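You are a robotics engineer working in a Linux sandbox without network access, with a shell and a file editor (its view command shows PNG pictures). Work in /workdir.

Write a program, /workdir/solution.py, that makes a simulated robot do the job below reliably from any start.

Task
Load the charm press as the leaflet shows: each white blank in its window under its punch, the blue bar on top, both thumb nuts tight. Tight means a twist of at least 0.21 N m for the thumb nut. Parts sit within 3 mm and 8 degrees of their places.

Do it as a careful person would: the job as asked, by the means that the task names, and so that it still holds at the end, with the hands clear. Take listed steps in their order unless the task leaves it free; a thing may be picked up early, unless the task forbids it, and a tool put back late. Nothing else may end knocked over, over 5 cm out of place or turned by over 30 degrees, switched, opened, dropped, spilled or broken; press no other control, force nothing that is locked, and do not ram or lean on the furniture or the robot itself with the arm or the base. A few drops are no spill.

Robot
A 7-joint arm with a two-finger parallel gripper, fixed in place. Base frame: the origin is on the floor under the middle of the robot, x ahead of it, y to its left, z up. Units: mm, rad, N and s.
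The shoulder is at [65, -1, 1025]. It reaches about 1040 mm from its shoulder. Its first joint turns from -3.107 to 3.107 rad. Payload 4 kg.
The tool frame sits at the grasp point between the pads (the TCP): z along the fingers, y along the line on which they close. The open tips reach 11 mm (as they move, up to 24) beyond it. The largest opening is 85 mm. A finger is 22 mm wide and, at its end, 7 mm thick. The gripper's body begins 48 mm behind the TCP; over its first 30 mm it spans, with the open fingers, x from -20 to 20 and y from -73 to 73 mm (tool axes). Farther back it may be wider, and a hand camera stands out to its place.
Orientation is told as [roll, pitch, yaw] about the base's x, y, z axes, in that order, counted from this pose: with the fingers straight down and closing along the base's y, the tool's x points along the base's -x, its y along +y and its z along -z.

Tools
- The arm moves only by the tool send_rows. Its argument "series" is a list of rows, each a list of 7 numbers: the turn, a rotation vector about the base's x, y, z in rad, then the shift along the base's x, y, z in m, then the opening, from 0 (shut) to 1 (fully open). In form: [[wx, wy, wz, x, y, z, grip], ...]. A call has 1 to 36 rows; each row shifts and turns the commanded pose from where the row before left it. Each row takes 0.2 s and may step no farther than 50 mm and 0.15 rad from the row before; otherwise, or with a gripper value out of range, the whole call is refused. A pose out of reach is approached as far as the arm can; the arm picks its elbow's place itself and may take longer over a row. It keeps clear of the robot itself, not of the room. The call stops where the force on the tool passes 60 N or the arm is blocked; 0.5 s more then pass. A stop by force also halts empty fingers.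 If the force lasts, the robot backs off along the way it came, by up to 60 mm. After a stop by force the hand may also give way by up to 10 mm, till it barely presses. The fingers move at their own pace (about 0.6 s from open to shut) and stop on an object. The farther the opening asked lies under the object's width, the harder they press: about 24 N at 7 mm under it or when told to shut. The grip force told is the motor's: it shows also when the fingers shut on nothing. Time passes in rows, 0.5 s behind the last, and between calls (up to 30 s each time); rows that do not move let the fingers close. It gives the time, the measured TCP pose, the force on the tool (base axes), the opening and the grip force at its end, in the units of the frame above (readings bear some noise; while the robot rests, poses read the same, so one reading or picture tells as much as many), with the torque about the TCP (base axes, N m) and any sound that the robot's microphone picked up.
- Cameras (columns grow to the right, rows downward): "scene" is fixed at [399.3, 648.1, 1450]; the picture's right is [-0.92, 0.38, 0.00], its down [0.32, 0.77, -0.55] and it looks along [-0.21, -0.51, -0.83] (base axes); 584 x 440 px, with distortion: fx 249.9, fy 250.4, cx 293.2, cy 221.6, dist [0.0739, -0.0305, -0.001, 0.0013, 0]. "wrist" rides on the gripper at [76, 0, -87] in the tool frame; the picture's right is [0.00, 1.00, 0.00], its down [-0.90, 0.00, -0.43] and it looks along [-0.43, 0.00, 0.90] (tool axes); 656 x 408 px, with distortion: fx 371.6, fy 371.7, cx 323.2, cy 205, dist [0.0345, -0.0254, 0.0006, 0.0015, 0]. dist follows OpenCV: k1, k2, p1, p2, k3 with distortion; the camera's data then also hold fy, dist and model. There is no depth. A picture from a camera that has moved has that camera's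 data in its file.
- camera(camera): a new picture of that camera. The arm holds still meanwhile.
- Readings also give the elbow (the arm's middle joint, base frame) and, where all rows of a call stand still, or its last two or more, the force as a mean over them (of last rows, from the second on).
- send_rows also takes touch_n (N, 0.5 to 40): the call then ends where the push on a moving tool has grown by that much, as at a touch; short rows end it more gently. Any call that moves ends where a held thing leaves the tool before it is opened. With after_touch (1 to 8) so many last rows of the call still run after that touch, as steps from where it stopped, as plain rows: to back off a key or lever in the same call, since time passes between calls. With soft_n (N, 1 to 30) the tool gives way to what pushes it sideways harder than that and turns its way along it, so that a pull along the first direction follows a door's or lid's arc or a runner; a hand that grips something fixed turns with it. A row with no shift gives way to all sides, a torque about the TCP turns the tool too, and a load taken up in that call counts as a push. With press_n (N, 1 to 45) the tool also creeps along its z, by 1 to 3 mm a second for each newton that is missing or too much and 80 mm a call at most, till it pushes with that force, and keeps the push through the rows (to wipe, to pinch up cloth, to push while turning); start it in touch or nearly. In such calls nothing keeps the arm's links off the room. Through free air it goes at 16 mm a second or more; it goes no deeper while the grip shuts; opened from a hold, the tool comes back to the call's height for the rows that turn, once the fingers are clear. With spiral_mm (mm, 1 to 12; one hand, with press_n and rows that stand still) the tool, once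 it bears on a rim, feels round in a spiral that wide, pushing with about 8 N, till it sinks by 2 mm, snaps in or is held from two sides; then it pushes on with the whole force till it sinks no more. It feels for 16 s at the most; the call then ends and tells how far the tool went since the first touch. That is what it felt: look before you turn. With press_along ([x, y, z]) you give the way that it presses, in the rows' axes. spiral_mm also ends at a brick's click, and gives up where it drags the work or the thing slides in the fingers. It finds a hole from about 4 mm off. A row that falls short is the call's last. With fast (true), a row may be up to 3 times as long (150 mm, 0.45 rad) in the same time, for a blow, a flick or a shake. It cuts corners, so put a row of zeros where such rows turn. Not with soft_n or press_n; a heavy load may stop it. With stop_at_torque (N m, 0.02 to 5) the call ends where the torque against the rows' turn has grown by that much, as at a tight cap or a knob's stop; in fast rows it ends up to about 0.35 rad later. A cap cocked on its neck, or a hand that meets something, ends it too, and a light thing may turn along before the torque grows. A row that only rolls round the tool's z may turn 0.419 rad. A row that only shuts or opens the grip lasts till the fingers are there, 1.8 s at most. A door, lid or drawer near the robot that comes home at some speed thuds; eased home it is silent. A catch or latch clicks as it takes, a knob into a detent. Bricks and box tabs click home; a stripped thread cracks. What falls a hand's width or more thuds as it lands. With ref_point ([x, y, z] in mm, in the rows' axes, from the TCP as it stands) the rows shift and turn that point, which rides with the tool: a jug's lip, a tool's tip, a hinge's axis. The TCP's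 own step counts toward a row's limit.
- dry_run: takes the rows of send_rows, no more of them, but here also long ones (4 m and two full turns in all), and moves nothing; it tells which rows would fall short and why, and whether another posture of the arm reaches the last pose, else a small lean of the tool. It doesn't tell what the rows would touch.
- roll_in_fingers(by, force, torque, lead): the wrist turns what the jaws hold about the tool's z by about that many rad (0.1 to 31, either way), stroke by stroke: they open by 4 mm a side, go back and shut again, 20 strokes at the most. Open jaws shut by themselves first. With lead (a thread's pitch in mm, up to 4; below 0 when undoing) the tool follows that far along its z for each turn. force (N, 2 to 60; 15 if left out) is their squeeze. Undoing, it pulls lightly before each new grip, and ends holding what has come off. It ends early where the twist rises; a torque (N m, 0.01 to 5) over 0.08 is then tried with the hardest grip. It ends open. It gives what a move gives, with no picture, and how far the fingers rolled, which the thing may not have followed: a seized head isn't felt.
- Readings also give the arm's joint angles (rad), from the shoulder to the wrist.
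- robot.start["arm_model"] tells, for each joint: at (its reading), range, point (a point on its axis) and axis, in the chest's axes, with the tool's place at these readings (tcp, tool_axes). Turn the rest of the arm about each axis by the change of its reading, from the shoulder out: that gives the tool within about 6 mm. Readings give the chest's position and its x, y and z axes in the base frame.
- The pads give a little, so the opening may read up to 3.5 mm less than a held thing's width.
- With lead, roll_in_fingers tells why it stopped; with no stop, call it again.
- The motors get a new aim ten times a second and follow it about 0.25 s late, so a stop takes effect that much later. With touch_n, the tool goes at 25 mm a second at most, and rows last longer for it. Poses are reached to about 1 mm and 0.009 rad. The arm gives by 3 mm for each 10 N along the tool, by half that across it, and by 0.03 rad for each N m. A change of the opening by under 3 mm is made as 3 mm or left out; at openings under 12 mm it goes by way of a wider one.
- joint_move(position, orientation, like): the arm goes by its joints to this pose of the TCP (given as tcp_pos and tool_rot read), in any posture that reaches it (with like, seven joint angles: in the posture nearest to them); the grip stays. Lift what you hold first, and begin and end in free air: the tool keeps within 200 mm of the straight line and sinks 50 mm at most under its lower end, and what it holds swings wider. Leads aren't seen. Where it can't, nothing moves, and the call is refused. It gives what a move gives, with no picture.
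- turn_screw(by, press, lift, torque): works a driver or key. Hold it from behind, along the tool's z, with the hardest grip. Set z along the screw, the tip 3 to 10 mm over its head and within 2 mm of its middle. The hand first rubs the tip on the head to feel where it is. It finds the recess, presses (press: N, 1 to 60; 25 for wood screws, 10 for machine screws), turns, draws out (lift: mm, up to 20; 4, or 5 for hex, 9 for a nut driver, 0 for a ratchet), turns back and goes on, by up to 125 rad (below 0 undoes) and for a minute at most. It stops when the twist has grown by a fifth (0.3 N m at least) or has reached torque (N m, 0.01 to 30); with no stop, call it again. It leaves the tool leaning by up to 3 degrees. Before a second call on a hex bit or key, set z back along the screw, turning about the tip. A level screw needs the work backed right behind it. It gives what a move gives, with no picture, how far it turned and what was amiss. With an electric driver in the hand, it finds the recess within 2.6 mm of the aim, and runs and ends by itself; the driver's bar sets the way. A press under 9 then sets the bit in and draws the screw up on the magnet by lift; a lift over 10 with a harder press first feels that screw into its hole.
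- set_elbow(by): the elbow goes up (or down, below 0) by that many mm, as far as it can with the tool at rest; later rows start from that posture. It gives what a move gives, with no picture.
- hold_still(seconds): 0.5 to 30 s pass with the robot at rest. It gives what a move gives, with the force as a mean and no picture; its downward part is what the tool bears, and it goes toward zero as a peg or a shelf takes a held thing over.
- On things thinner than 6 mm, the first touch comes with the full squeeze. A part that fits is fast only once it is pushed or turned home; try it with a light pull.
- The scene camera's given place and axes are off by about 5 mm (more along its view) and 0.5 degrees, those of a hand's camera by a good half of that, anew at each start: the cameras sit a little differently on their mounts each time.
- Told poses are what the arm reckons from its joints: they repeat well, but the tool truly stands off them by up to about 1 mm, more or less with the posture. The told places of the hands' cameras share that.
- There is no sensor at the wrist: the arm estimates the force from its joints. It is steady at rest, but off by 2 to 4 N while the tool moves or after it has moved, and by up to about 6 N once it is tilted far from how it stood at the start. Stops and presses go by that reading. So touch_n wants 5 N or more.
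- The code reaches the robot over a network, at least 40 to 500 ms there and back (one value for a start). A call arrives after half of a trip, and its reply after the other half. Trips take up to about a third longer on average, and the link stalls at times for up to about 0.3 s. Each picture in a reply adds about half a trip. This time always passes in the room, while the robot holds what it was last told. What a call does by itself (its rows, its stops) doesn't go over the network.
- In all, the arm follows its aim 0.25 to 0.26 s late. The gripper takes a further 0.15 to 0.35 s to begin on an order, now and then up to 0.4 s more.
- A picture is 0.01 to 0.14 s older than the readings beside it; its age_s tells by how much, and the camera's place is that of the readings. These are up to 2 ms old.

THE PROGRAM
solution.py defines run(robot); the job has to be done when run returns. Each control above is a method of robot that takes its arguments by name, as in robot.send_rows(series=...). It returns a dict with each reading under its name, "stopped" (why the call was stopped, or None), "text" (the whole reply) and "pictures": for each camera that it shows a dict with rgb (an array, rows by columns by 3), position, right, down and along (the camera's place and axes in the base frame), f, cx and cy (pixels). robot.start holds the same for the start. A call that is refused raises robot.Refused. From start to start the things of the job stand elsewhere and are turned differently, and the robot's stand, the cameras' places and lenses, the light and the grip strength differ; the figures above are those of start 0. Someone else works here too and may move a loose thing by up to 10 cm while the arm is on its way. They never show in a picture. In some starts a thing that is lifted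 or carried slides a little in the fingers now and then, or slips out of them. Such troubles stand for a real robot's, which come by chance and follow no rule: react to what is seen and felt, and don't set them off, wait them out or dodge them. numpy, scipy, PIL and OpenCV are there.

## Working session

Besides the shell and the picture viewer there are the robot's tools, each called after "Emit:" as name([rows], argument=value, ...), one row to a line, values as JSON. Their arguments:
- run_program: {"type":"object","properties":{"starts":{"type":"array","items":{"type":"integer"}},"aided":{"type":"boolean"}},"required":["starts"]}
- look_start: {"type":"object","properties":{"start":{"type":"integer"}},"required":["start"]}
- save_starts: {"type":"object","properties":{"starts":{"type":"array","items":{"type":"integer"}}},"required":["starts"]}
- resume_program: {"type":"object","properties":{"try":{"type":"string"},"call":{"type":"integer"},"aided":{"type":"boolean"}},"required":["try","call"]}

Start 0 reads:
time_s: 0.0
tcp_pos: [127.2, 353.7, 1108.0]
tool_rot: [0.0, 0.0, 0.0]
ft_force: [0.0, 0.0, 0.0]
moment: [0.0, 0.0, 0.0]
width: 85.2
finger_force: 0.0
joint angles: [1.372, 0.112, -0.009, 1.539, 0.0, 1.491, 1.761]
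elbow: [75.0, 45.0, 1443.1]
chest position: [-0.1, 0.1, 1024.9]
chest axes: [[1.0, 0.0, 0.0], [0.0, 1.0, 0.0], [0.0, 0.0, 1.0]]
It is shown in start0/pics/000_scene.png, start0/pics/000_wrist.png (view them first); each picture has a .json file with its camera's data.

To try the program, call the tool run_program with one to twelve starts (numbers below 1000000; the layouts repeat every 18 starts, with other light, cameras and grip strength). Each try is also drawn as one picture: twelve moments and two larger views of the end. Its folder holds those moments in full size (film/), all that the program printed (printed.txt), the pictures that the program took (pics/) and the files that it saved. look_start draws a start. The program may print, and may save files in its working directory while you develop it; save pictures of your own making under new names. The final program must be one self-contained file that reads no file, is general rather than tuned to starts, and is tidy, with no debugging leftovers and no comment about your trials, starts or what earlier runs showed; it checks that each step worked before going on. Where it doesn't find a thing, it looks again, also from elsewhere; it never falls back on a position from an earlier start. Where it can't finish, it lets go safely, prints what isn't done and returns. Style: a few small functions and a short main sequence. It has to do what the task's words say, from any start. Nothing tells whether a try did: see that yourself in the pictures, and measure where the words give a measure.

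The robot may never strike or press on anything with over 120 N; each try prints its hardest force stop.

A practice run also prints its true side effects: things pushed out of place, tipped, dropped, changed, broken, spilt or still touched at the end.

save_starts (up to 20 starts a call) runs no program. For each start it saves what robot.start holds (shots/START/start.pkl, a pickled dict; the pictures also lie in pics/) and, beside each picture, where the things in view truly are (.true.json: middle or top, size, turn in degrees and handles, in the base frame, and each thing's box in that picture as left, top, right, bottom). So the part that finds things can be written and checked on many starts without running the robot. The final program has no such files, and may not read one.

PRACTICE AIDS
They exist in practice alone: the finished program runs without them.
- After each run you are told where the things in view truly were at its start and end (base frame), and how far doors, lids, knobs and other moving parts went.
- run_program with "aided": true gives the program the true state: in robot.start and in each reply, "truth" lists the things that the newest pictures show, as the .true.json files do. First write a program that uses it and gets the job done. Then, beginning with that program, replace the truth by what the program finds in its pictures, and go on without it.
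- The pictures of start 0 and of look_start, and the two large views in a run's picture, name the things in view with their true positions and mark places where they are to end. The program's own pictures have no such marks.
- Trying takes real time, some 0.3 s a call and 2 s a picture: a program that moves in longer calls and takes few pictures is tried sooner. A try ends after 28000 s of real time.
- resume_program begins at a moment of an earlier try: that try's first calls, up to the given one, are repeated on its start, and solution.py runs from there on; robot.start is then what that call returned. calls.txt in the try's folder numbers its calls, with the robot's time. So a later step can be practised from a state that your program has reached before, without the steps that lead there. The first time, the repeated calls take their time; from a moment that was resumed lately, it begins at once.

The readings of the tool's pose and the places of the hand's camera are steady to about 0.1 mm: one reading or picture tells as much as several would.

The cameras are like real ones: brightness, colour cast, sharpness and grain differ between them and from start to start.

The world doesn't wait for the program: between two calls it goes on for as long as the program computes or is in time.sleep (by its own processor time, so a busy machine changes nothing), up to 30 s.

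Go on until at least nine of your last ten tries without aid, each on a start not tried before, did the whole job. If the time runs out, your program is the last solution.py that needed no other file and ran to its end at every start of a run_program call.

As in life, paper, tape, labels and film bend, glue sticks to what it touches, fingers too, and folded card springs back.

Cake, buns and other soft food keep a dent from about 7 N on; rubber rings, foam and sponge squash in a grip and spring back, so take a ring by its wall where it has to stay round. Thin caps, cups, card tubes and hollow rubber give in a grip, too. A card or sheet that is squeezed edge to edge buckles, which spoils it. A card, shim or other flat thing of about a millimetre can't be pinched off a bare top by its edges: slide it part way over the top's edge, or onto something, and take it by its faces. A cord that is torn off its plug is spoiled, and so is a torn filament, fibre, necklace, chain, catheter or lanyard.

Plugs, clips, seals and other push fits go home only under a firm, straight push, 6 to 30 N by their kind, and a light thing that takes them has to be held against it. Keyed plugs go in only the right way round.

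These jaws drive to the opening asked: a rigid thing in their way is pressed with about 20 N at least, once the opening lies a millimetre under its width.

```bash
cd /workdir; ls -laR . | head -50; cat start0/pics/*.json; nproc; free -g; python3 -V
```

```text
.:
total 16
drwxr-xr-x  4 agent agent 4096 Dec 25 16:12 .
drwxr-xr-x 22 root  root  4096 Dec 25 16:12 ..
drwxr-xr-x  2 agent agent 4096 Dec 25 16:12 pics
drwxr-xr-x  3 agent agent 4096 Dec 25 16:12 start0

./pics:
total 8
drwxr-xr-x 2 agent agent 4096 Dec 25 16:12 .
drwxr-xr-x 4 agent agent 4096 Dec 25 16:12 ..

./start0:
total 12
drwxr-xr-x 3 agent agent 4096 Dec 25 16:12 .
drwxr-xr-x 4 agent agent 4096 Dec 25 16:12 ..
drwxr-xr-x 2 agent agent 4096 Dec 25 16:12 pics

./start0/pics:
total 712
drwxr-xr-x 2 agent agent   4096 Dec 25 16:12 .
drwxr-xr-x 3 agent agent   4096 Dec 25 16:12 ..
-rw-r--r-- 1 agent agent    272 Jan  1  1970 000_scene.json
-rw-r--r-- 1 agent agent 337497 Jan  1  1970 000_scene.png
-rw-r--r-- 1 agent agent    267 Jan  1  1970 000_wrist.json
-rw-r--r-- 1 agent agent 371036 Jan  1  1970 000_wrist.png
{"position": [399.3, 648.1, 1450.0], "right": [-0.9239, 0.3826, 0.0], "down": [0.3184, 0.769, -0.5542], "along": [-0.212, -0.5121, -0.8324], "f": 249.9, "cx": 293.2, "cy": 221.6, "fy": 250.4, "dist": [0.0739, -0.0305, -0.001, 0.0013, 0], "model": "radial", "age_s": 0.093}{"position": [50.5, 354.2, 1193.8], "right": [0.0, 1.0, 0.0005], "down": [0.9036, -0.0002, 0.4284], "along": [0.4284, 0.0005, -0.9036], "f": 371.6, "cx": 323.2, "cy": 205.0, "fy": 371.7, "dist": [0.0345, -0.0254, 0.0006, 0.0015, 0], "model": "radial", "age_s": 0.086}2
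               total        used        free      shared  buff/cache   available
Mem:               3           0           3           0           0           3
Swap:              0           0           0
Python 3.13.15
```

View /workdir/start0/pics/000_scene.png

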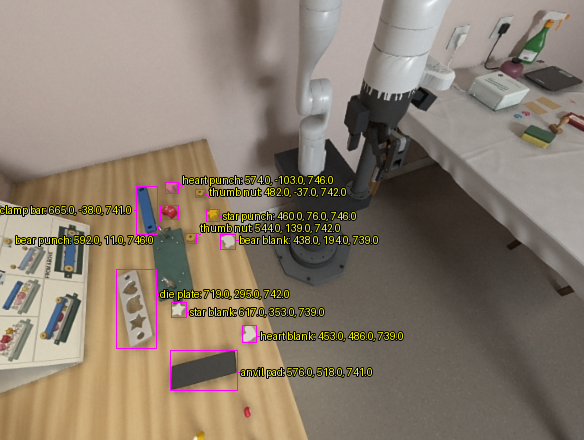

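View /workdir/start0/pics/000_wrist.png

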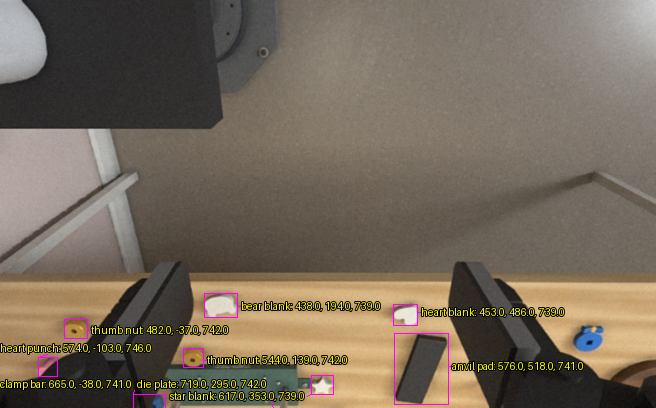

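Emit:
save_starts(starts=[0,1,2,3,4,5,6,7,8,9,10,11,12,13,14,15,16,17])

```text
shots/0: start.pkl, pics/000_scene.true.json, pics/000_wrist.true.json
shots/1: start.pkl, pics/000_scene.true.json, pics/000_wrist.true.json
shots/2: start.pkl, pics/000_scene.true.json, pics/000_wrist.true.json
shots/3: start.pkl, pics/000_scene.true.json, pics/000_wrist.true.json
shots/4: start.pkl, pics/000_scene.true.json, pics/000_wrist.true.json
shots/5: start.pkl, pics/000_scene.true.json, pics/000_wrist.true.json
shots/6: start.pkl, pics/000_scene.true.json, pics/000_wrist.true.json
shots/7: start.pkl, pics/000_scene.true.json, pics/000_wrist.true.json
shots/8: start.pkl, pics/000_scene.true.json, pics/000_wrist.true.json
shots/9: start.pkl, pics/000_scene.true.json, pics/000_wrist.true.json
shots/10: start.pkl, pics/000_scene.true.json, pics/000_wrist.true.json
shots/11: start.pkl, pics/000_scene.true.json, pics/000_wrist.true.json
shots/12: start.pkl, pics/000_scene.true.json, pics/000_wrist.true.json
shots/13: start.pkl, pics/000_scene.true.json, pics/000_wrist.true.json
shots/14: start.pkl, pics/000_scene.true.json, pics/000_wrist.true.json
shots/15: start.pkl, pics/000_scene.true.json, pics/000_wrist.true.json
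shots/16: start.pkl, pics/000_scene.true.json, pics/000_wrist.true.json
shots/17: start.pkl, pics/000_scene.true.json, pics/000_wrist.true.json
```

Emit:
look_start(start=1)

```text
time_s: 0.0
tcp_pos: [305.9, 358.6, 1086.5]
tool_rot: [0.004, 0.002, -0.002]
ft_force: [0.0, 0.0, 0.0]
moment: [0.0, 0.0, 0.0]
width: 85.3
finger_force: 0.0
joint angles: [1.047, 0.291, 0.117, 1.382, -0.037, 1.47, 2.208]
elbow: [125.1, 102.0, 1428.0]
chest position: [-0.0, 0.1, 1024.8]
chest axes: [[1.0, 0.0, 0.0], [0.0, 1.0, 0.0], [0.0, 0.0, 1.0]]
pictures: runs/002_start1/pics/000_scene.png, runs/002_start1/pics/000_wrist.png
```

```bash
cd /workdir; ls -R shots/0; cat shots/0/pics/000_scene.true.json; python3 -c "
import pickle
d=pickle.load(open('shots/0/start.pkl','rb'))
for k,v in d.items():
    if k=='pictures':
        for c,p in v.items(): print(c,{a:(b if a!='rgb' else b.shape) for a,b in p.items()})
    else: print(k,repr(v))
"; pip list 2>/dev/null
```

```text
shots/0:
pics
start.pkl

shots/0/pics:
000_scene.json
000_scene.png
000_scene.true.json
000_wrist.json
000_wrist.png
000_wrist.true.json
{"time_s": 0.0, "things": [{"name": "anvil pad", "centre": [576.0, 518.0, 741.0], "size": [148.0, 48.0, 12.0], "yaw": 170.0, "tilt": 0, "foot_top_z": [735.0, 747.0], "box": [170, 350, 237, 390]}, {"name": "die plate", "centre": [719.0, 295.0, 742.0], "size": [208.0, 52.0, 14.0], "yaw": 98.0, "tilt": 0, "foot_top_z": [735.0, 749.0], "box": [116, 269, 156, 348]}, {"name": "heart blank", "centre": [453.0, 486.0, 739.0], "size": [40.0, 34.0, 9.0], "yaw": -124.0, "tilt": 0, "foot_top_z": [735.0, 744.0], "box": [242, 325, 256, 342]}, {"name": "heart punch", "centre": [574.0, -103.0, 746.0], "size": [40.0, 34.0, 22.0], "yaw": 42.0, "tilt": 0, "foot_top_z": [735.0, 757.0], "box": [165, 182, 178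, 193]}, {"name": "bear blank", "centre": [438.0, 194.0, 739.0], "size": [45.0, 37.0, 9.0], "yaw": -77.0, "tilt": 0, "foot_top_z": [735.0, 744.0], "box": [220, 234, 235, 249]}, {"name": "bear punch", "centre": [592.0, 11.0, 746.0], "size": [45.0, 37.0, 22.0], "yaw": -51.0, "tilt": 0, "foot_top_z": [735.0, 757.0], "box": [160, 205, 178, 219]}, {"name": "star blank", "centre": [617.0, 353.0, 739.0], "size": [38.0, 36.0, 9.0], "yaw": -57.0, "tilt": 0, "foot_top_z": [735.0, 744.0], "box": [171, 302, 186, 317]}, {"name": "star punch", "centre": [460.0, 76.0, 746.0], "size": [38.0, 36.0, 22.0], "yaw": -176.0, "tilt": 0, "foot_top_z": [735.0, 757.0], "box": [206, 209, 219, 221]}, {"name": "clamp bar", "centre": [665.0, -38.0, 741.0], "size": [208.0, 32.0, 12.0], "yaw": -86.0, "tilt": 0, "foot_top_z": [735.0, 747.0], "box": [136, 186, 157, 234]}, {"name": "thumb nut", "centre": [482.0, -37.0, 742.0], "size": [30.0, 29.0, 14.0], "yaw": -138.0, "tilt": 0, "foot_top_z": [735.0, 749.0], "box": [195, 189, 205, 197]}, {"name": "thumb nut", "centre": [544.0, 139.0, 742.0], "size": [30.0, 29.0, 14.0], "yaw": -104.0, "tilt": 0, "foot_top_z": [735.0, 749.0], "box": [185, 233, 196, 243]}]}stopped None
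text 'time_s: 0.0\ntcp_pos: [127.2, 353.7, 1108.0]\ntool_rot: [0.0, 0.0, 0.0]\nft_force: [0.0, 0.0, 0.0]\nmoment: [0.0, 0.0, 0.0]\nwidth: 85.2\nfinger_force: 0.0\njoint angles: [1.372, 0.112, -0.009, 1.539, 0.0, 1.491, 1.761]\nelbow: [75.0, 45.0, 1443.1]\nchest position: [-0.1, 0.1, 1024.9]\nchest axes: [[1.0, 0.0, 0.0], [0.0, 1.0, 0.0], [0.0, 0.0, 1.0]]'
time_s 0.0
tcp_pos [127.2, 353.7, 1108.0]
tool_rot [0.0, 0.0, 0.0]
ft_force [0.0, 0.0, 0.0]
moment [0.0, 0.0, 0.0]
width 85.2
finger_force 0.0
joint angles [1.372, 0.112, -0.009, 1.539, 0.0, 1.491, 1.761]
elbow [75.0, 45.0, 1443.1]
chest position [-0.1, 0.1, 1024.9]
chest axes [[1.0, 0.0, 0.0], [0.0, 1.0, 0.0], [0.0, 0.0, 1.0]]
scene {'position': array([ 399.3,  648.1, 1450. ]), 'right': array([-0.9239,  0.3826,  0.    ]), 'down': array([ 0.3184,  0.769 , -0.5542]), 'along': array([-0.212 , -0.5121, -0.8324]), 'f': 249.9, 'cx': 293.2, 'cy': 221.6, 'fy': 250.4, 'dist': array([ 0.0739, -0.0305, -0.001 ,  0.0013,  0.    ]), 'model': 'radial', 'age_s': 0.093, 'rgb': (440, 584, 3)}
wrist {'position': array([  50.5,  354.2, 1193.8]), 'right': array([0.e+00, 1.e+00, 5.e-04]), 'down': array([ 9.036e-01, -2.000e-04,  4.284e-01]), 'along': array([ 4.284e-01,  5.000e-04, -9.036e-01]), 'f': 371.6, 'cx': 323.2, 'cy': 205.0, 'fy': 371.7, 'dist': array([ 0.0345, -0.0254,  0.0006,  0.0015,  0.    ]), 'model': 'radial', 'age_s': 0.086, 'rgb': (408, 656, 3)}
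arm_model {'at': [1.37235, 0.11188, -0.00785, 1.53973, 0.0007, 1.49016, 1.76121], 'range': [[-3.05433, 3.05433], [-2.19911, 2.19911], [-3.05433, 3.05433], [0.03491, 2.53073], [-3.05433, 3.05433], [-2.04204, 2.04204], [-3.05433, 3.05433]], 'point': [[60.0, 0.0, -128.4], [65.3, -1.1, 0.0], [76.1, 20.7, 209.1], [74.5, 44.9, 418.1], [107.6, 250.1, 401.3], [127.4, 353.8, 392.8], [127.2, 353.8, 225.3]], 'axis': [[0.0, 0.0, 1.0], [-0.9804, 0.1972, 0.0], [-0.022, -0.1094, -0.9937], [-0.9819, 0.1895, 0.0009], [-0.1888, -0.9787, 0.0807], [-0.9819, 0.1894, 0.0002], [0.0002, 0.0002, 1.0]], 'slides': [False, False, False, False, False, False, False], 'tcp': [127.2, 353.8, 83.3], 'tool_axes': [[-1.0, 0.0001, 0.0002], [0.0001, 1.0, -0.0002], [-0.0002, -0.0002, -1.0]]}
```

View /workdir/runs/002_start1/pics/000_scene.png

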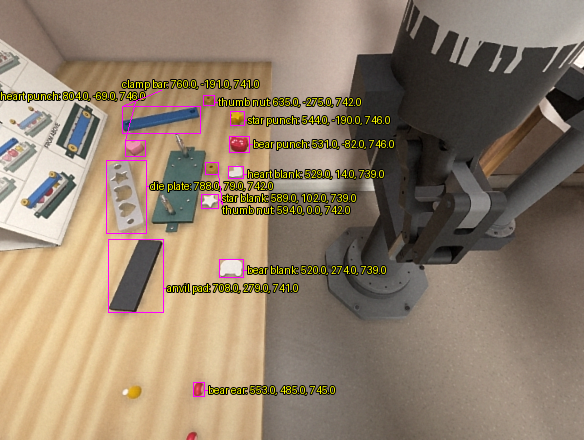

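View /workdir/runs/002_start1/pics/000_wrist.png

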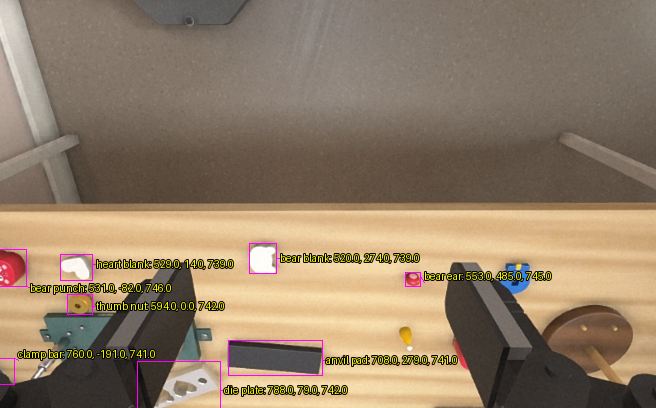

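```bash
cd /workdir; python3 -c "
import pickle,json,numpy as np,cv2
ims=[]
for s in range(18):
    d=pickle.load(open(f'shots/{s}/start.pkl','rb'))
    print('==',s,d['tcp_pos'],d['tool_rot'],d['chest position'],d['pictures']['scene']['position'],d['pictures']['scene']['f'],d['pictures']['scene']['rgb'].shape,d['pictures']['wrist']['f'],d['pictures']['wrist']['rgb'].shape)
    t={}
    for c in ['scene']:
        for th in json.load(open(f'shots/{s}/pics/000_{c}.true.json'))['things']:
            print('   ',th['name'],th['centre'],th['size'],th['yaw'],th['tilt'],{k:v for k,v in th.items() if k not in ('name','centre','size','yaw','tilt','box','foot_top_z')} or '')
    ims.append(cv2.resize(d['pictures']['scene']['rgb'],(584,440)))
for k in range(3):
    m=np.vstack([np.hstack(ims[k*6:k*6+3]),np.hstack(ims[k*6+3:k*6+6])])
    cv2.imwrite(f'pics/m{k}.png',m[:,:,::-1])
"; python3 -c "import scipy,cv2,numpy;print(scipy.__version__,cv2.__version__,numpy.__version__)"
```

```text
== 0 [127.2, 353.7, 1108.0] [0.0, 0.0, 0.0] [-0.1, 0.1, 1024.9] [ 399.3  648.1 1450. ] 249.9 (440, 584, 3) 371.6 (408, 656, 3)
    anvil pad [576.0, 518.0, 741.0] [148.0, 48.0, 12.0] 170.0 0 
    die plate [719.0, 295.0, 742.0] [208.0, 52.0, 14.0] 98.0 0 
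    heart blank [453.0, 486.0, 739.0] [40.0, 34.0, 9.0] -124.0 0 
    heart punch [574.0, -103.0, 746.0] [40.0, 34.0, 22.0] 42.0 0 
    bear blank [438.0, 194.0, 739.0] [45.0, 37.0, 9.0] -77.0 0 
    bear punch [592.0, 11.0, 746.0] [45.0, 37.0, 22.0] -51.0 0 
    star blank [617.0, 353.0, 739.0] [38.0, 36.0, 9.0] -57.0 0 
    star punch [460.0, 76.0, 746.0] [38.0, 36.0, 22.0] -176.0 0 
    clamp bar [665.0, -38.0, 741.0] [208.0, 32.0, 12.0] -86.0 0 
    thumb nut [482.0, -37.0, 742.0] [30.0, 29.0, 14.0] -138.0 0 
    thumb nut [544.0, 139.0, 742.0] [30.0, 29.0, 14.0] -104.0 0 
== 1 [305.9, 358.6, 1086.5] [0.004, 0.002, -0.002] [-0.0, 0.1, 1024.8] [ 400.   498.2 1289. ] 280.7 (440, 584, 3) 371.6 (408, 656, 3)
    anvil pad [708.0, 279.0, 741.0] [148.0, 48.0, 12.0] -97.0 0 
    die plate [788.0, 79.0, 742.0] [208.0, 52.0, 14.0] -66.0 0 
    heart blank [529.0, 14.0, 739.0] [40.0, 34.0, 9.0] -125.0 0 
    heart punch [804.0, -69.0, 746.0] [40.0, 34.0, 22.0] -178.0 0 
    bear blank [520.0, 274.0, 739.0] [45.0, 37.0, 9.0] -3.0 0 
    bear punch [531.0, -82.0, 746.0] [45.0, 37.0, 22.0] 166.0 0 
    star blank [589.0, 102.0, 739.0] [38.0, 36.0, 9.0] -59.0 0 
    star punch [544.0, -190.0, 746.0] [38.0, 36.0, 22.0] 166.0 0 
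    clamp bar [760.0, -191.0, 741.0] [208.0, 32.0, 12.0] -163.0 0 
    thumb nut [635.0, -275.0, 742.0] [30.0, 29.0, 14.0] -98.0 0 
    thumb nut [594.0, 0.0, 742.0] [30.0, 29.0, 14.0] 100.0 0 
    bear ear [553.0, 485.0, 745.0] [20.0, 13.0, 20.0] -90.0 0 
== 2 [368.6, 338.0, 1035.3] [0.0, 0.0, -0.002] [-0.1, 0.0, 1024.8] [  51.3  498.3 1290.2] 251.4 (440, 584, 3) 371.6 (408, 656, 3)
    anvil pad [584.0, 442.0, 741.0] [148.0, 48.0, 12.0] -6.0 0 
    die plate [649.0, 241.0, 742.0] [208.0, 52.0, 14.0] -83.0 0 
    heart blank [434.0, 412.0, 739.0] [40.0, 34.0, 9.0] -2.0 0 
    heart punch [469.0, 123.0, 746.0] [40.0, 34.0, 22.0] -167.0 0 
    bear blank [502.0, 48.0, 739.0] [45.0, 37.0, 9.0] 149.0 0 
    bear punch [449.0, 205.0, 746.0] [45.0, 37.0, 22.0] -123.0 0 
    star blank [467.0, 280.0, 739.0] [38.0, 36.0, 9.0] -120.0 0 
    star punch [523.0, -80.0, 746.0] [38.0, 36.0, 22.0] -44.0 0 
    clamp bar [674.0, 14.0, 741.0] [208.0, 32.0, 12.0] 113.0 0 
    thumb nut [410.0, -62.0, 742.0] [30.0, 29.0, 14.0] 50.0 0 
    thumb nut [634.0, -128.0, 742.0] [30.0, 29.0, 14.0] 110.0 0 
    bear ear [453.0, 635.0, 745.0] [20.0, 13.0, 20.0] -90.0 0 
== 3 [423.2, 63.6, 1104.8] [0.002, -0.002, -0.002] [-0.1, -0.1, 1024.8] [ 222.1  498.4 1289.7] 232.5 (440, 584, 3) 371.6 (408, 656, 3)
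    anvil pad [530.0, 437.0, 741.0] [148.0, 48.0, 12.0] 49.0 0 
    die plate [695.0, 256.0, 742.0] [208.0, 52.0, 14.0] -81.0 0 
    heart blank [461.0, 205.0, 739.0] [40.0, 34.0, 9.0] -146.0 0 
    heart punch [573.0, -84.0, 746.0] [40.0, 34.0, 22.0] 113.0 0 
    bear blank [539.0, 192.0, 739.0] [45.0, 37.0, 9.0] -45.0 0 
    bear punch [523.0, 40.0, 746.0] [45.0, 37.0, 22.0] -135.0 0 
    star blank [536.0, 272.0, 739.0] [38.0, 36.0, 9.0] -102.0 0 
    star punch [505.0, 123.0, 746.0] [38.0, 36.0, 22.0] 100.0 0 
    clamp bar [745.0, 15.0, 741.0] [208.0, 32.0, 12.0] -90.0 0 
    thumb nut [572.0, -236.0, 742.0] [30.0, 29.0, 14.0] -177.0 0 
    thumb nut [585.0, -145.0, 742.0] [30.0, 29.0, 14.0] 78.0 0 
== 4 [494.0, -226.1, 1067.6] [0.0, 0.0, 0.0] [-0.1, 0.1, 1024.8] [ 401.4  647.6 1290.7] 269.5 (440, 584, 3) 371.6 (408, 656, 3)
    anvil pad [600.0, 346.0, 741.0] [148.0, 48.0, 12.0] 12.0 0 
    die plate [792.0, 241.0, 742.0] [208.0, 52.0, 14.0] -84.0 0 
    heart blank [523.0, 429.0, 739.0] [40.0, 34.0, 9.0] 108.0 0 
    heart punch [755.0, 89.0, 746.0] [40.0, 34.0, 22.0] -62.0 0 
    bear blank [581.0, 146.0, 739.0] [45.0, 37.0, 9.0] -137.0 0 
    bear punch [543.0, -321.0, 746.0] [45.0, 37.0, 22.0] -153.0 0 
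    star blank [503.0, 170.0, 739.0] [38.0, 36.0, 9.0] -87.0 0 
    star punch [496.0, -146.0, 746.0] [38.0, 36.0, 22.0] 17.0 0 
    clamp bar [702.0, -104.0, 741.0] [208.0, 32.0, 12.0] 169.0 0 
    thumb nut [559.0, -141.0, 742.0] [30.0, 29.0, 14.0] -84.0 0 
    thumb nut [654.0, -227.0, 742.0] [30.0, 29.0, 14.0] -119.0 0 
== 5 [451.0, 87.5, 1082.1] [0.0, 0.0, 0.0] [0.0, -0.1, 1024.8] [  51.7  497.7 1290.9] 270.9 (440, 584, 3) 371.6 (408, 656, 3)
    anvil pad [656.0, 360.0, 741.0] [148.0, 48.0, 12.0] 124.0 0 
    die plate [738.0, 162.0, 742.0] [208.0, 52.0, 14.0] 89.0 0 
    heart blank [548.0, 484.0, 739.0] [40.0, 34.0, 9.0] -71.0 0 
    heart punch [546.0, -120.0, 746.0] [40.0, 34.0, 22.0] -74.0 0 
    bear blank [514.0, 335.0, 739.0] [45.0, 37.0, 9.0] 179.0 0 
    bear punch [542.0, -262.0, 746.0] [45.0, 37.0, 22.0] -1.0 0 
    star blank [533.0, 251.0, 739.0] [38.0, 36.0, 9.0] -91.0 0 
    star punch [645.0, -89.0, 746.0] [38.0, 36.0, 22.0] -129.0 0 
    clamp bar [548.0, 66.0, 741.0] [208.0, 32.0, 12.0] -59.0 0 
    thumb nut [773.0, 2.0, 742.0] [30.0, 29.0, 14.0] 163.0 0 
    thumb nut [738.0, -157.0, 742.0] [30.0, 29.0, 14.0] 25.0 0 
== 6 [452.1, 84.4, 1112.3] [0.0, 0.0, 0.0] [0.2, -0.2, 1024.7] [  52.1  498.  1290.9] 258.6 (440, 584, 3) 371.6 (408, 656, 3)
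    anvil pad [617.0, 506.0, 741.0] [148.0, 48.0, 12.0] -119.0 0 
    die plate [628.0, 300.0, 742.0] [208.0, 52.0, 14.0] -83.0 0 
    heart blank [442.0, 464.0, 739.0] [40.0, 34.0, 9.0] 94.0 0 
    heart punch [469.0, 19.0, 746.0] [40.0, 34.0, 22.0] 72.0 0 
    bear blank [344.0, 438.0, 739.0] [45.0, 37.0, 9.0] -7.0 0 
    bear punch [420.0, 242.0, 746.0] [45.0, 37.0, 22.0] -94.0 0 
    star blank [522.0, 407.0, 739.0] [38.0, 36.0, 9.0] -96.0 0 
    star punch [385.0, 143.0, 746.0] [38.0, 36.0, 22.0] -106.0 0 
    clamp bar [614.0, -13.0, 741.0] [208.0, 32.0, 12.0] -91.0 0 
    thumb nut [359.0, 254.0, 742.0] [30.0, 29.0, 14.0] 0.0 0 
    thumb nut [430.0, -136.0, 742.0] [30.0, 29.0, 14.0] 145.0 0 
== 7 [459.9, -14.8, 1045.5] [0.0, -0.002, 0.0] [-0.0, -0.1, 1024.8] [ 222.   648.8 1449.3] 273.9 (440, 584, 3) 371.6 (408, 656, 3)
    anvil pad [506.0, 387.0, 741.0] [148.0, 48.0, 12.0] 89.0 0 
    die plate [632.0, 412.0, 742.0] [208.0, 52.0, 14.0] 98.0 0 
    heart blank [448.0, 548.0, 739.0] [40.0, 34.0, 9.0] 111.0 0 
    heart punch [530.0, -107.0, 746.0] [40.0, 34.0, 22.0] -109.0 0 
    bear blank [395.0, 254.0, 739.0] [45.0, 37.0, 9.0] -129.0 0 
    bear punch [450.0, 175.0, 746.0] [45.0, 37.0, 22.0] -116.0 0 
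    star blank [474.0, 245.0, 739.0] [38.0, 36.0, 9.0] -78.0 0 
    star punch [644.0, -144.0, 746.0] [38.0, 36.0, 22.0] 145.0 0 
    clamp bar [702.0, 171.0, 741.0] [208.0, 32.0, 12.0] -90.0 0 
    thumb nut [415.0, 31.0, 742.0] [30.0, 29.0, 14.0] -20.0 0 
    thumb nut [632.0, -26.0, 742.0] [30.0, 29.0, 14.0] -124.0 0 
== 8 [425.8, 199.0, 1025.4] [0.0, 0.0, 0.0] [0.0, 0.0, 1024.9] [  52.   648.5 1450.4] 293.2 (440, 584, 3) 371.6 (408, 656, 3)
    anvil pad [553.0, 391.0, 741.0] [148.0, 48.0, 12.0] 152.0 0 
    die plate [550.0, 285.0, 742.0] [208.0, 52.0, 14.0] 176.0 0 
    heart blank [353.0, 367.0, 739.0] [40.0, 34.0, 9.0] -100.0 0 
    heart punch [442.0, -47.0, 746.0] [40.0, 34.0, 22.0] 152.0 0 
    bear blank [362.0, 296.0, 739.0] [45.0, 37.0, 9.0] -103.0 0 
    bear punch [390.0, 115.0, 746.0] [45.0, 37.0, 22.0] -147.0 0 
    star blank [447.0, 214.0, 739.0] [38.0, 36.0, 9.0] -90.0 0 
    star punch [347.0, -56.0, 746.0] [38.0, 36.0, 22.0] -59.0 0 
    clamp bar [554.0, -223.0, 741.0] [208.0, 32.0, 12.0] -100.0 0 
    thumb nut [480.0, -196.0, 742.0] [30.0, 29.0, 14.0] 163.0 0 
    thumb nut [424.0, -184.0, 742.0] [30.0, 29.0, 14.0] -116.0 0 
    bear ear [403.0, 535.0, 745.0] [20.0, 13.0, 20.0] -90.0 0 
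    party hat [508.0, 535.0, 753.0] [18.0, 18.0, 37.0] -90.0 0 
== 9 [455.6, -62.0, 1043.7] [0.0, 0.0, 0.0] [0.0, -0.2, 1024.8] [ 221.7  648.2 1450.4] 261.4 (440, 584, 3) 371.6 (408, 656, 3)
    anvil pad [631.0, 397.0, 741.0] [148.0, 48.0, 12.0] -4.0 0 
    die plate [797.0, 256.0, 742.0] [208.0, 52.0, 14.0] -89.0 0 
    heart blank [592.0, 103.0, 739.0] [40.0, 34.0, 9.0] 10.0 0 
    heart punch [623.0, -69.0, 746.0] [40.0, 34.0, 22.0] -40.0 0 
    bear blank [599.0, 511.0, 739.0] [45.0, 37.0, 9.0] 180.0 0 
    bear punch [567.0, -151.0, 746.0] [45.0, 37.0, 22.0] -174.0 0 
    star blank [522.0, 272.0, 739.0] [38.0, 36.0, 9.0] -90.0 0 
    star punch [532.0, 21.0, 746.0] [38.0, 36.0, 22.0] 18.0 0 
    clamp bar [738.0, 11.0, 741.0] [208.0, 32.0, 12.0] 63.0 0 
    thumb nut [509.0, -117.0, 742.0] [30.0, 29.0, 14.0] -169.0 0 
    thumb nut [547.0, -222.0, 742.0] [30.0, 29.0, 14.0] 113.0 0 
== 10 [178.0, 423.7, 1035.8] [0.0, 0.0, 0.0] [0.1, -0.0, 1024.9] [ 399.4  648.1 1290. ] 265.5 (440, 584, 3) 371.6 (408, 656, 3)
    anvil pad [496.0, 464.0, 741.0] [148.0, 48.0, 12.0] 80.0 0 
    die plate [627.0, 352.0, 742.0] [208.0, 52.0, 14.0] 86.0 0 
    heart blank [368.0, 430.0, 739.0] [40.0, 34.0, 9.0] -136.0 0 
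    heart punch [446.0, 146.0, 746.0] [40.0, 34.0, 22.0] -67.0 0 
    bear blank [340.0, 244.0, 739.0] [45.0, 37.0, 9.0] 71.0 0 
    bear punch [366.0, 80.0, 746.0] [45.0, 37.0, 22.0] -16.0 0 
    star blank [459.0, 311.0, 739.0] [38.0, 36.0, 9.0] -109.0 0 
    star punch [424.0, -7.0, 746.0] [38.0, 36.0, 22.0] 176.0 0 
    clamp bar [597.0, 28.0, 741.0] [208.0, 32.0, 12.0] -112.0 0 
    thumb nut [634.0, -121.0, 742.0] [30.0, 29.0, 14.0] -154.0 0 
    thumb nut [503.0, -55.0, 742.0] [30.0, 29.0, 14.0] -102.0 0 
    bear ear [403.0, 585.0, 745.0] [20.0, 13.0, 20.0] -90.0 0 
    bear ear [403.0, 650.0, 745.0] [20.0, 13.0, 20.0] -90.0 0 
== 11 [360.8, 285.4, 1073.2] [0.002, 0.0, -0.002] [-0.2, -0.2, 1024.6] [ 400.4  498.  1290.1] 256.8 (440, 584, 3) 371.6 (408, 656, 3)
    anvil pad [619.0, 327.0, 741.0] [148.0, 48.0, 12.0] -83.0 0 
    die plate [723.0, 250.0, 742.0] [208.0, 52.0, 14.0] -84.0 0 
    heart blank [527.0, 416.0, 739.0] [40.0, 34.0, 9.0] -29.0 0 
    heart punch [775.0, -105.0, 746.0] [40.0, 34.0, 22.0] 170.0 0 
    bear blank [480.0, 346.0, 739.0] [45.0, 37.0, 9.0] -153.0 0 
    bear punch [513.0, -115.0, 746.0] [45.0, 37.0, 22.0] -146.0 0 
    star blank [527.0, 193.0, 739.0] [38.0, 36.0, 9.0] -92.0 0 
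    star punch [467.0, 11.0, 746.0] [38.0, 36.0, 22.0] -59.0 0 
    clamp bar [698.0, 19.0, 741.0] [208.0, 32.0, 12.0] 85.0 0 
    thumb nut [722.0, -222.0, 742.0] [30.0, 29.0, 14.0] -150.0 0 
    thumb nut [692.0, -166.0, 742.0] [30.0, 29.0, 14.0] -136.0 0 
    bear ear [503.0, 535.0, 745.0] [20.0, 13.0, 20.0] -90.0 0 
== 12 [361.0, 272.4, 1013.1] [0.0, 0.0, 0.0] [0.0, 0.0, 1024.9] [ 401.3  647.8 1449.5] 243.7 (440, 584, 3) 371.6 (408, 656, 3)
    anvil pad [651.0, 443.0, 741.0] [148.0, 48.0, 12.0] -13.0 0 
    die plate [675.0, 314.0, 742.0] [208.0, 52.0, 14.0] -172.0 0 
    heart blank [508.0, 34.0, 739.0] [40.0, 34.0, 9.0] -5.0 0 
    heart punch [613.0, -128.0, 746.0] [40.0, 34.0, 22.0] 133.0 0 
    bear blank [520.0, 283.0, 739.0] [45.0, 37.0, 9.0] 148.0 0 
    bear punch [473.0, -230.0, 746.0] [45.0, 37.0, 22.0] -111.0 0 
    star blank [490.0, 205.0, 739.0] [38.0, 36.0, 9.0] -75.0 0 
    star punch [513.0, -62.0, 746.0] [38.0, 36.0, 22.0] 83.0 0 
    clamp bar [756.0, 0.0, 741.0] [208.0, 32.0, 12.0] -89.0 0 
    thumb nut [502.0, -158.0, 742.0] [30.0, 29.0, 14.0] -174.0 0 
    thumb nut [729.0, 153.0, 742.0] [30.0, 29.0, 14.0] -68.0 0 
    bear ear [503.0, 535.0, 745.0] [20.0, 13.0, 20.0] -90.0 0 
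    bear ear [503.0, 600.0, 745.0] [20.0, 13.0, 20.0] -90.0 0 
    party hat [608.0, 535.0, 753.0] [18.0, 18.0, 37.0] -90.0 0 
== 13 [503.1, -81.2, 1029.6] [0.0, 0.0, -0.002] [-0.1, -0.1, 1025.0] [ 221.8  498.2 1290.5] 257.3 (440, 584, 3) 371.6 (408, 656, 3)
    anvil pad [499.0, 471.0, 741.0] [148.0, 48.0, 12.0] 30.0 0 
    die plate [737.0, 314.0, 742.0] [208.0, 52.0, 14.0] -89.0 0 
    heart blank [615.0, 452.0, 739.0] [40.0, 34.0, 9.0] 3.0 0 
    heart punch [455.0, 256.0, 746.0] [40.0, 34.0, 22.0] 7.0 0 
    bear blank [499.0, 199.0, 739.0] [45.0, 37.0, 9.0] -12.0 0 
    bear punch [641.0, -137.0, 746.0] [45.0, 37.0, 22.0] -87.0 0 
    star blank [520.0, 364.0, 739.0] [38.0, 36.0, 9.0] -87.0 0 
    star punch [434.0, 55.0, 746.0] [38.0, 36.0, 22.0] 36.0 0 
    clamp bar [676.0, 7.0, 741.0] [208.0, 32.0, 12.0] -57.0 0 
    thumb nut [517.0, -29.0, 742.0] [30.0, 29.0, 14.0] 133.0 0 
    thumb nut [693.0, 143.0, 742.0] [30.0, 29.0, 14.0] -174.0 0 
== 14 [539.3, -67.8, 1012.8] [-0.002, -0.003, -0.002] [-0.0, 0.0, 1024.7] [ 401.5  498.4 1290.2] 242.7 (440, 584, 3) 371.6 (408, 656, 3)
    anvil pad [602.0, 496.0, 741.0] [148.0, 48.0, 12.0] -164.0 0 
    die plate [753.0, 235.0, 742.0] [208.0, 52.0, 14.0] -79.0 0 
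    heart blank [643.0, 380.0, 739.0] [40.0, 34.0, 9.0] -151.0 0 
    heart punch [491.0, 201.0, 746.0] [40.0, 34.0, 22.0] -145.0 0 
    bear blank [563.0, 384.0, 739.0] [45.0, 37.0, 9.0] 38.0 0 
    bear punch [564.0, 195.0, 746.0] [45.0, 37.0, 22.0] -45.0 0 
    star blank [569.0, 305.0, 739.0] [38.0, 36.0, 9.0] -107.0 0 
    star punch [506.0, 34.0, 746.0] [38.0, 36.0, 22.0] 18.0 0 
    clamp bar [697.0, -120.0, 741.0] [208.0, 32.0, 12.0] 28.0 0 
    thumb nut [604.0, -14.0, 742.0] [30.0, 29.0, 14.0] -128.0 0 
    thumb nut [563.0, 110.0, 742.0] [30.0, 29.0, 14.0] -66.0 0 
== 15 [446.8, 141.7, 1032.2] [0.0, 0.0, 0.0] [-0.1, -0.0, 1024.7] [  52.4  649.7 1450.3] 230.0 (440, 584, 3) 371.6 (408, 656, 3)
    anvil pad [512.0, 379.0, 741.0] [148.0, 48.0, 12.0] -86.0 0 
    die plate [602.0, 246.0, 742.0] [208.0, 52.0, 14.0] -99.0 0 
    heart blank [421.0, 346.0, 739.0] [40.0, 34.0, 9.0] -76.0 0 
    heart punch [408.0, -85.0, 746.0] [40.0, 34.0, 22.0] -76.0 0 
    bear blank [461.0, 536.0, 739.0] [45.0, 37.0, 9.0] 11.0 0 
    bear punch [434.0, 33.0, 746.0] [45.0, 37.0, 22.0] 82.0 0 
    star blank [334.0, 243.0, 739.0] [38.0, 36.0, 9.0] -89.0 0 
    star punch [421.0, 214.0, 746.0] [38.0, 36.0, 22.0] -11.0 0 
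    clamp bar [638.0, -88.0, 741.0] [208.0, 32.0, 12.0] 82.0 0 
    thumb nut [358.0, 183.0, 742.0] [30.0, 29.0, 14.0] 11.0 0 
    thumb nut [361.0, 95.0, 742.0] [30.0, 29.0, 14.0] -156.0 0 
    leaflet [823.0, 50.0, 868.0] [420.0, 193.0, 265.0] -96.0 0 
== 16 [463.3, 117.8, 1093.8] [0.0, 0.002, 0.0] [0.3, -0.1, 1024.9] [ 222.2  648.7 1449.5] 270.8 (440, 584, 3) 371.6 (408, 656, 3)
    anvil pad [538.0, 383.0, 741.0] [148.0, 48.0, 12.0] 47.0 0 
    die plate [699.0, 334.0, 742.0] [208.0, 52.0, 14.0] -106.0 0 
    heart blank [482.0, 501.0, 739.0] [40.0, 34.0, 9.0] 176.0 0 
    heart punch [442.0, 9.0, 746.0] [40.0, 34.0, 22.0] -173.0 0 
    bear blank [466.0, 169.0, 739.0] [45.0, 37.0, 9.0] 169.0 0 
    bear punch [515.0, -34.0, 746.0] [45.0, 37.0, 22.0] 41.0 0 
    star blank [409.0, 250.0, 739.0] [38.0, 36.0, 9.0] -83.0 0 
    star punch [637.0, 37.0, 746.0] [38.0, 36.0, 22.0] 56.0 0 
    clamp bar [710.0, 81.0, 741.0] [208.0, 32.0, 12.0] -86.0 0 
    thumb nut [627.0, 135.0, 742.0] [30.0, 29.0, 14.0] 143.0 0 
    thumb nut [419.0, -120.0, 742.0] [30.0, 29.0, 14.0] 36.0 0 
== 17 [363.3, 281.6, 1109.0] [0.0, 0.002, -0.002] [-0.1, 0.1, 1024.9] [ 220.8  647.3 1290.8] 273.6 (440, 584, 3) 371.6 (408, 656, 3)
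    anvil pad [507.0, 388.0, 741.0] [148.0, 48.0, 12.0] -129.0 0 
    die plate [676.0, 221.0, 742.0] [208.0, 52.0, 14.0] -78.0 0 
    heart blank [618.0, 452.0, 739.0] [40.0, 34.0, 9.0] 135.0 0 
    heart punch [438.0, 140.0, 746.0] [40.0, 34.0, 22.0] 62.0 0 
    bear blank [398.0, 333.0, 739.0] [45.0, 37.0, 9.0] -68.0 0 
    bear punch [659.0, 57.0, 746.0] [45.0, 37.0, 22.0] 138.0 0 
    star blank [421.0, 254.0, 739.0] [38.0, 36.0, 9.0] -79.0 0 
    star punch [527.0, -165.0, 746.0] [38.0, 36.0, 22.0] -152.0 0 
    clamp bar [647.0, -119.0, 741.0] [208.0, 32.0, 12.0] 92.0 0 
    thumb nut [516.0, -61.0, 742.0] [30.0, 29.0, 14.0] 23.0 0 
    thumb nut [370.0, 49.0, 742.0] [30.0, 29.0, 14.0] 71.0 0 
1.16.1 4.12.0 2.3.5
```

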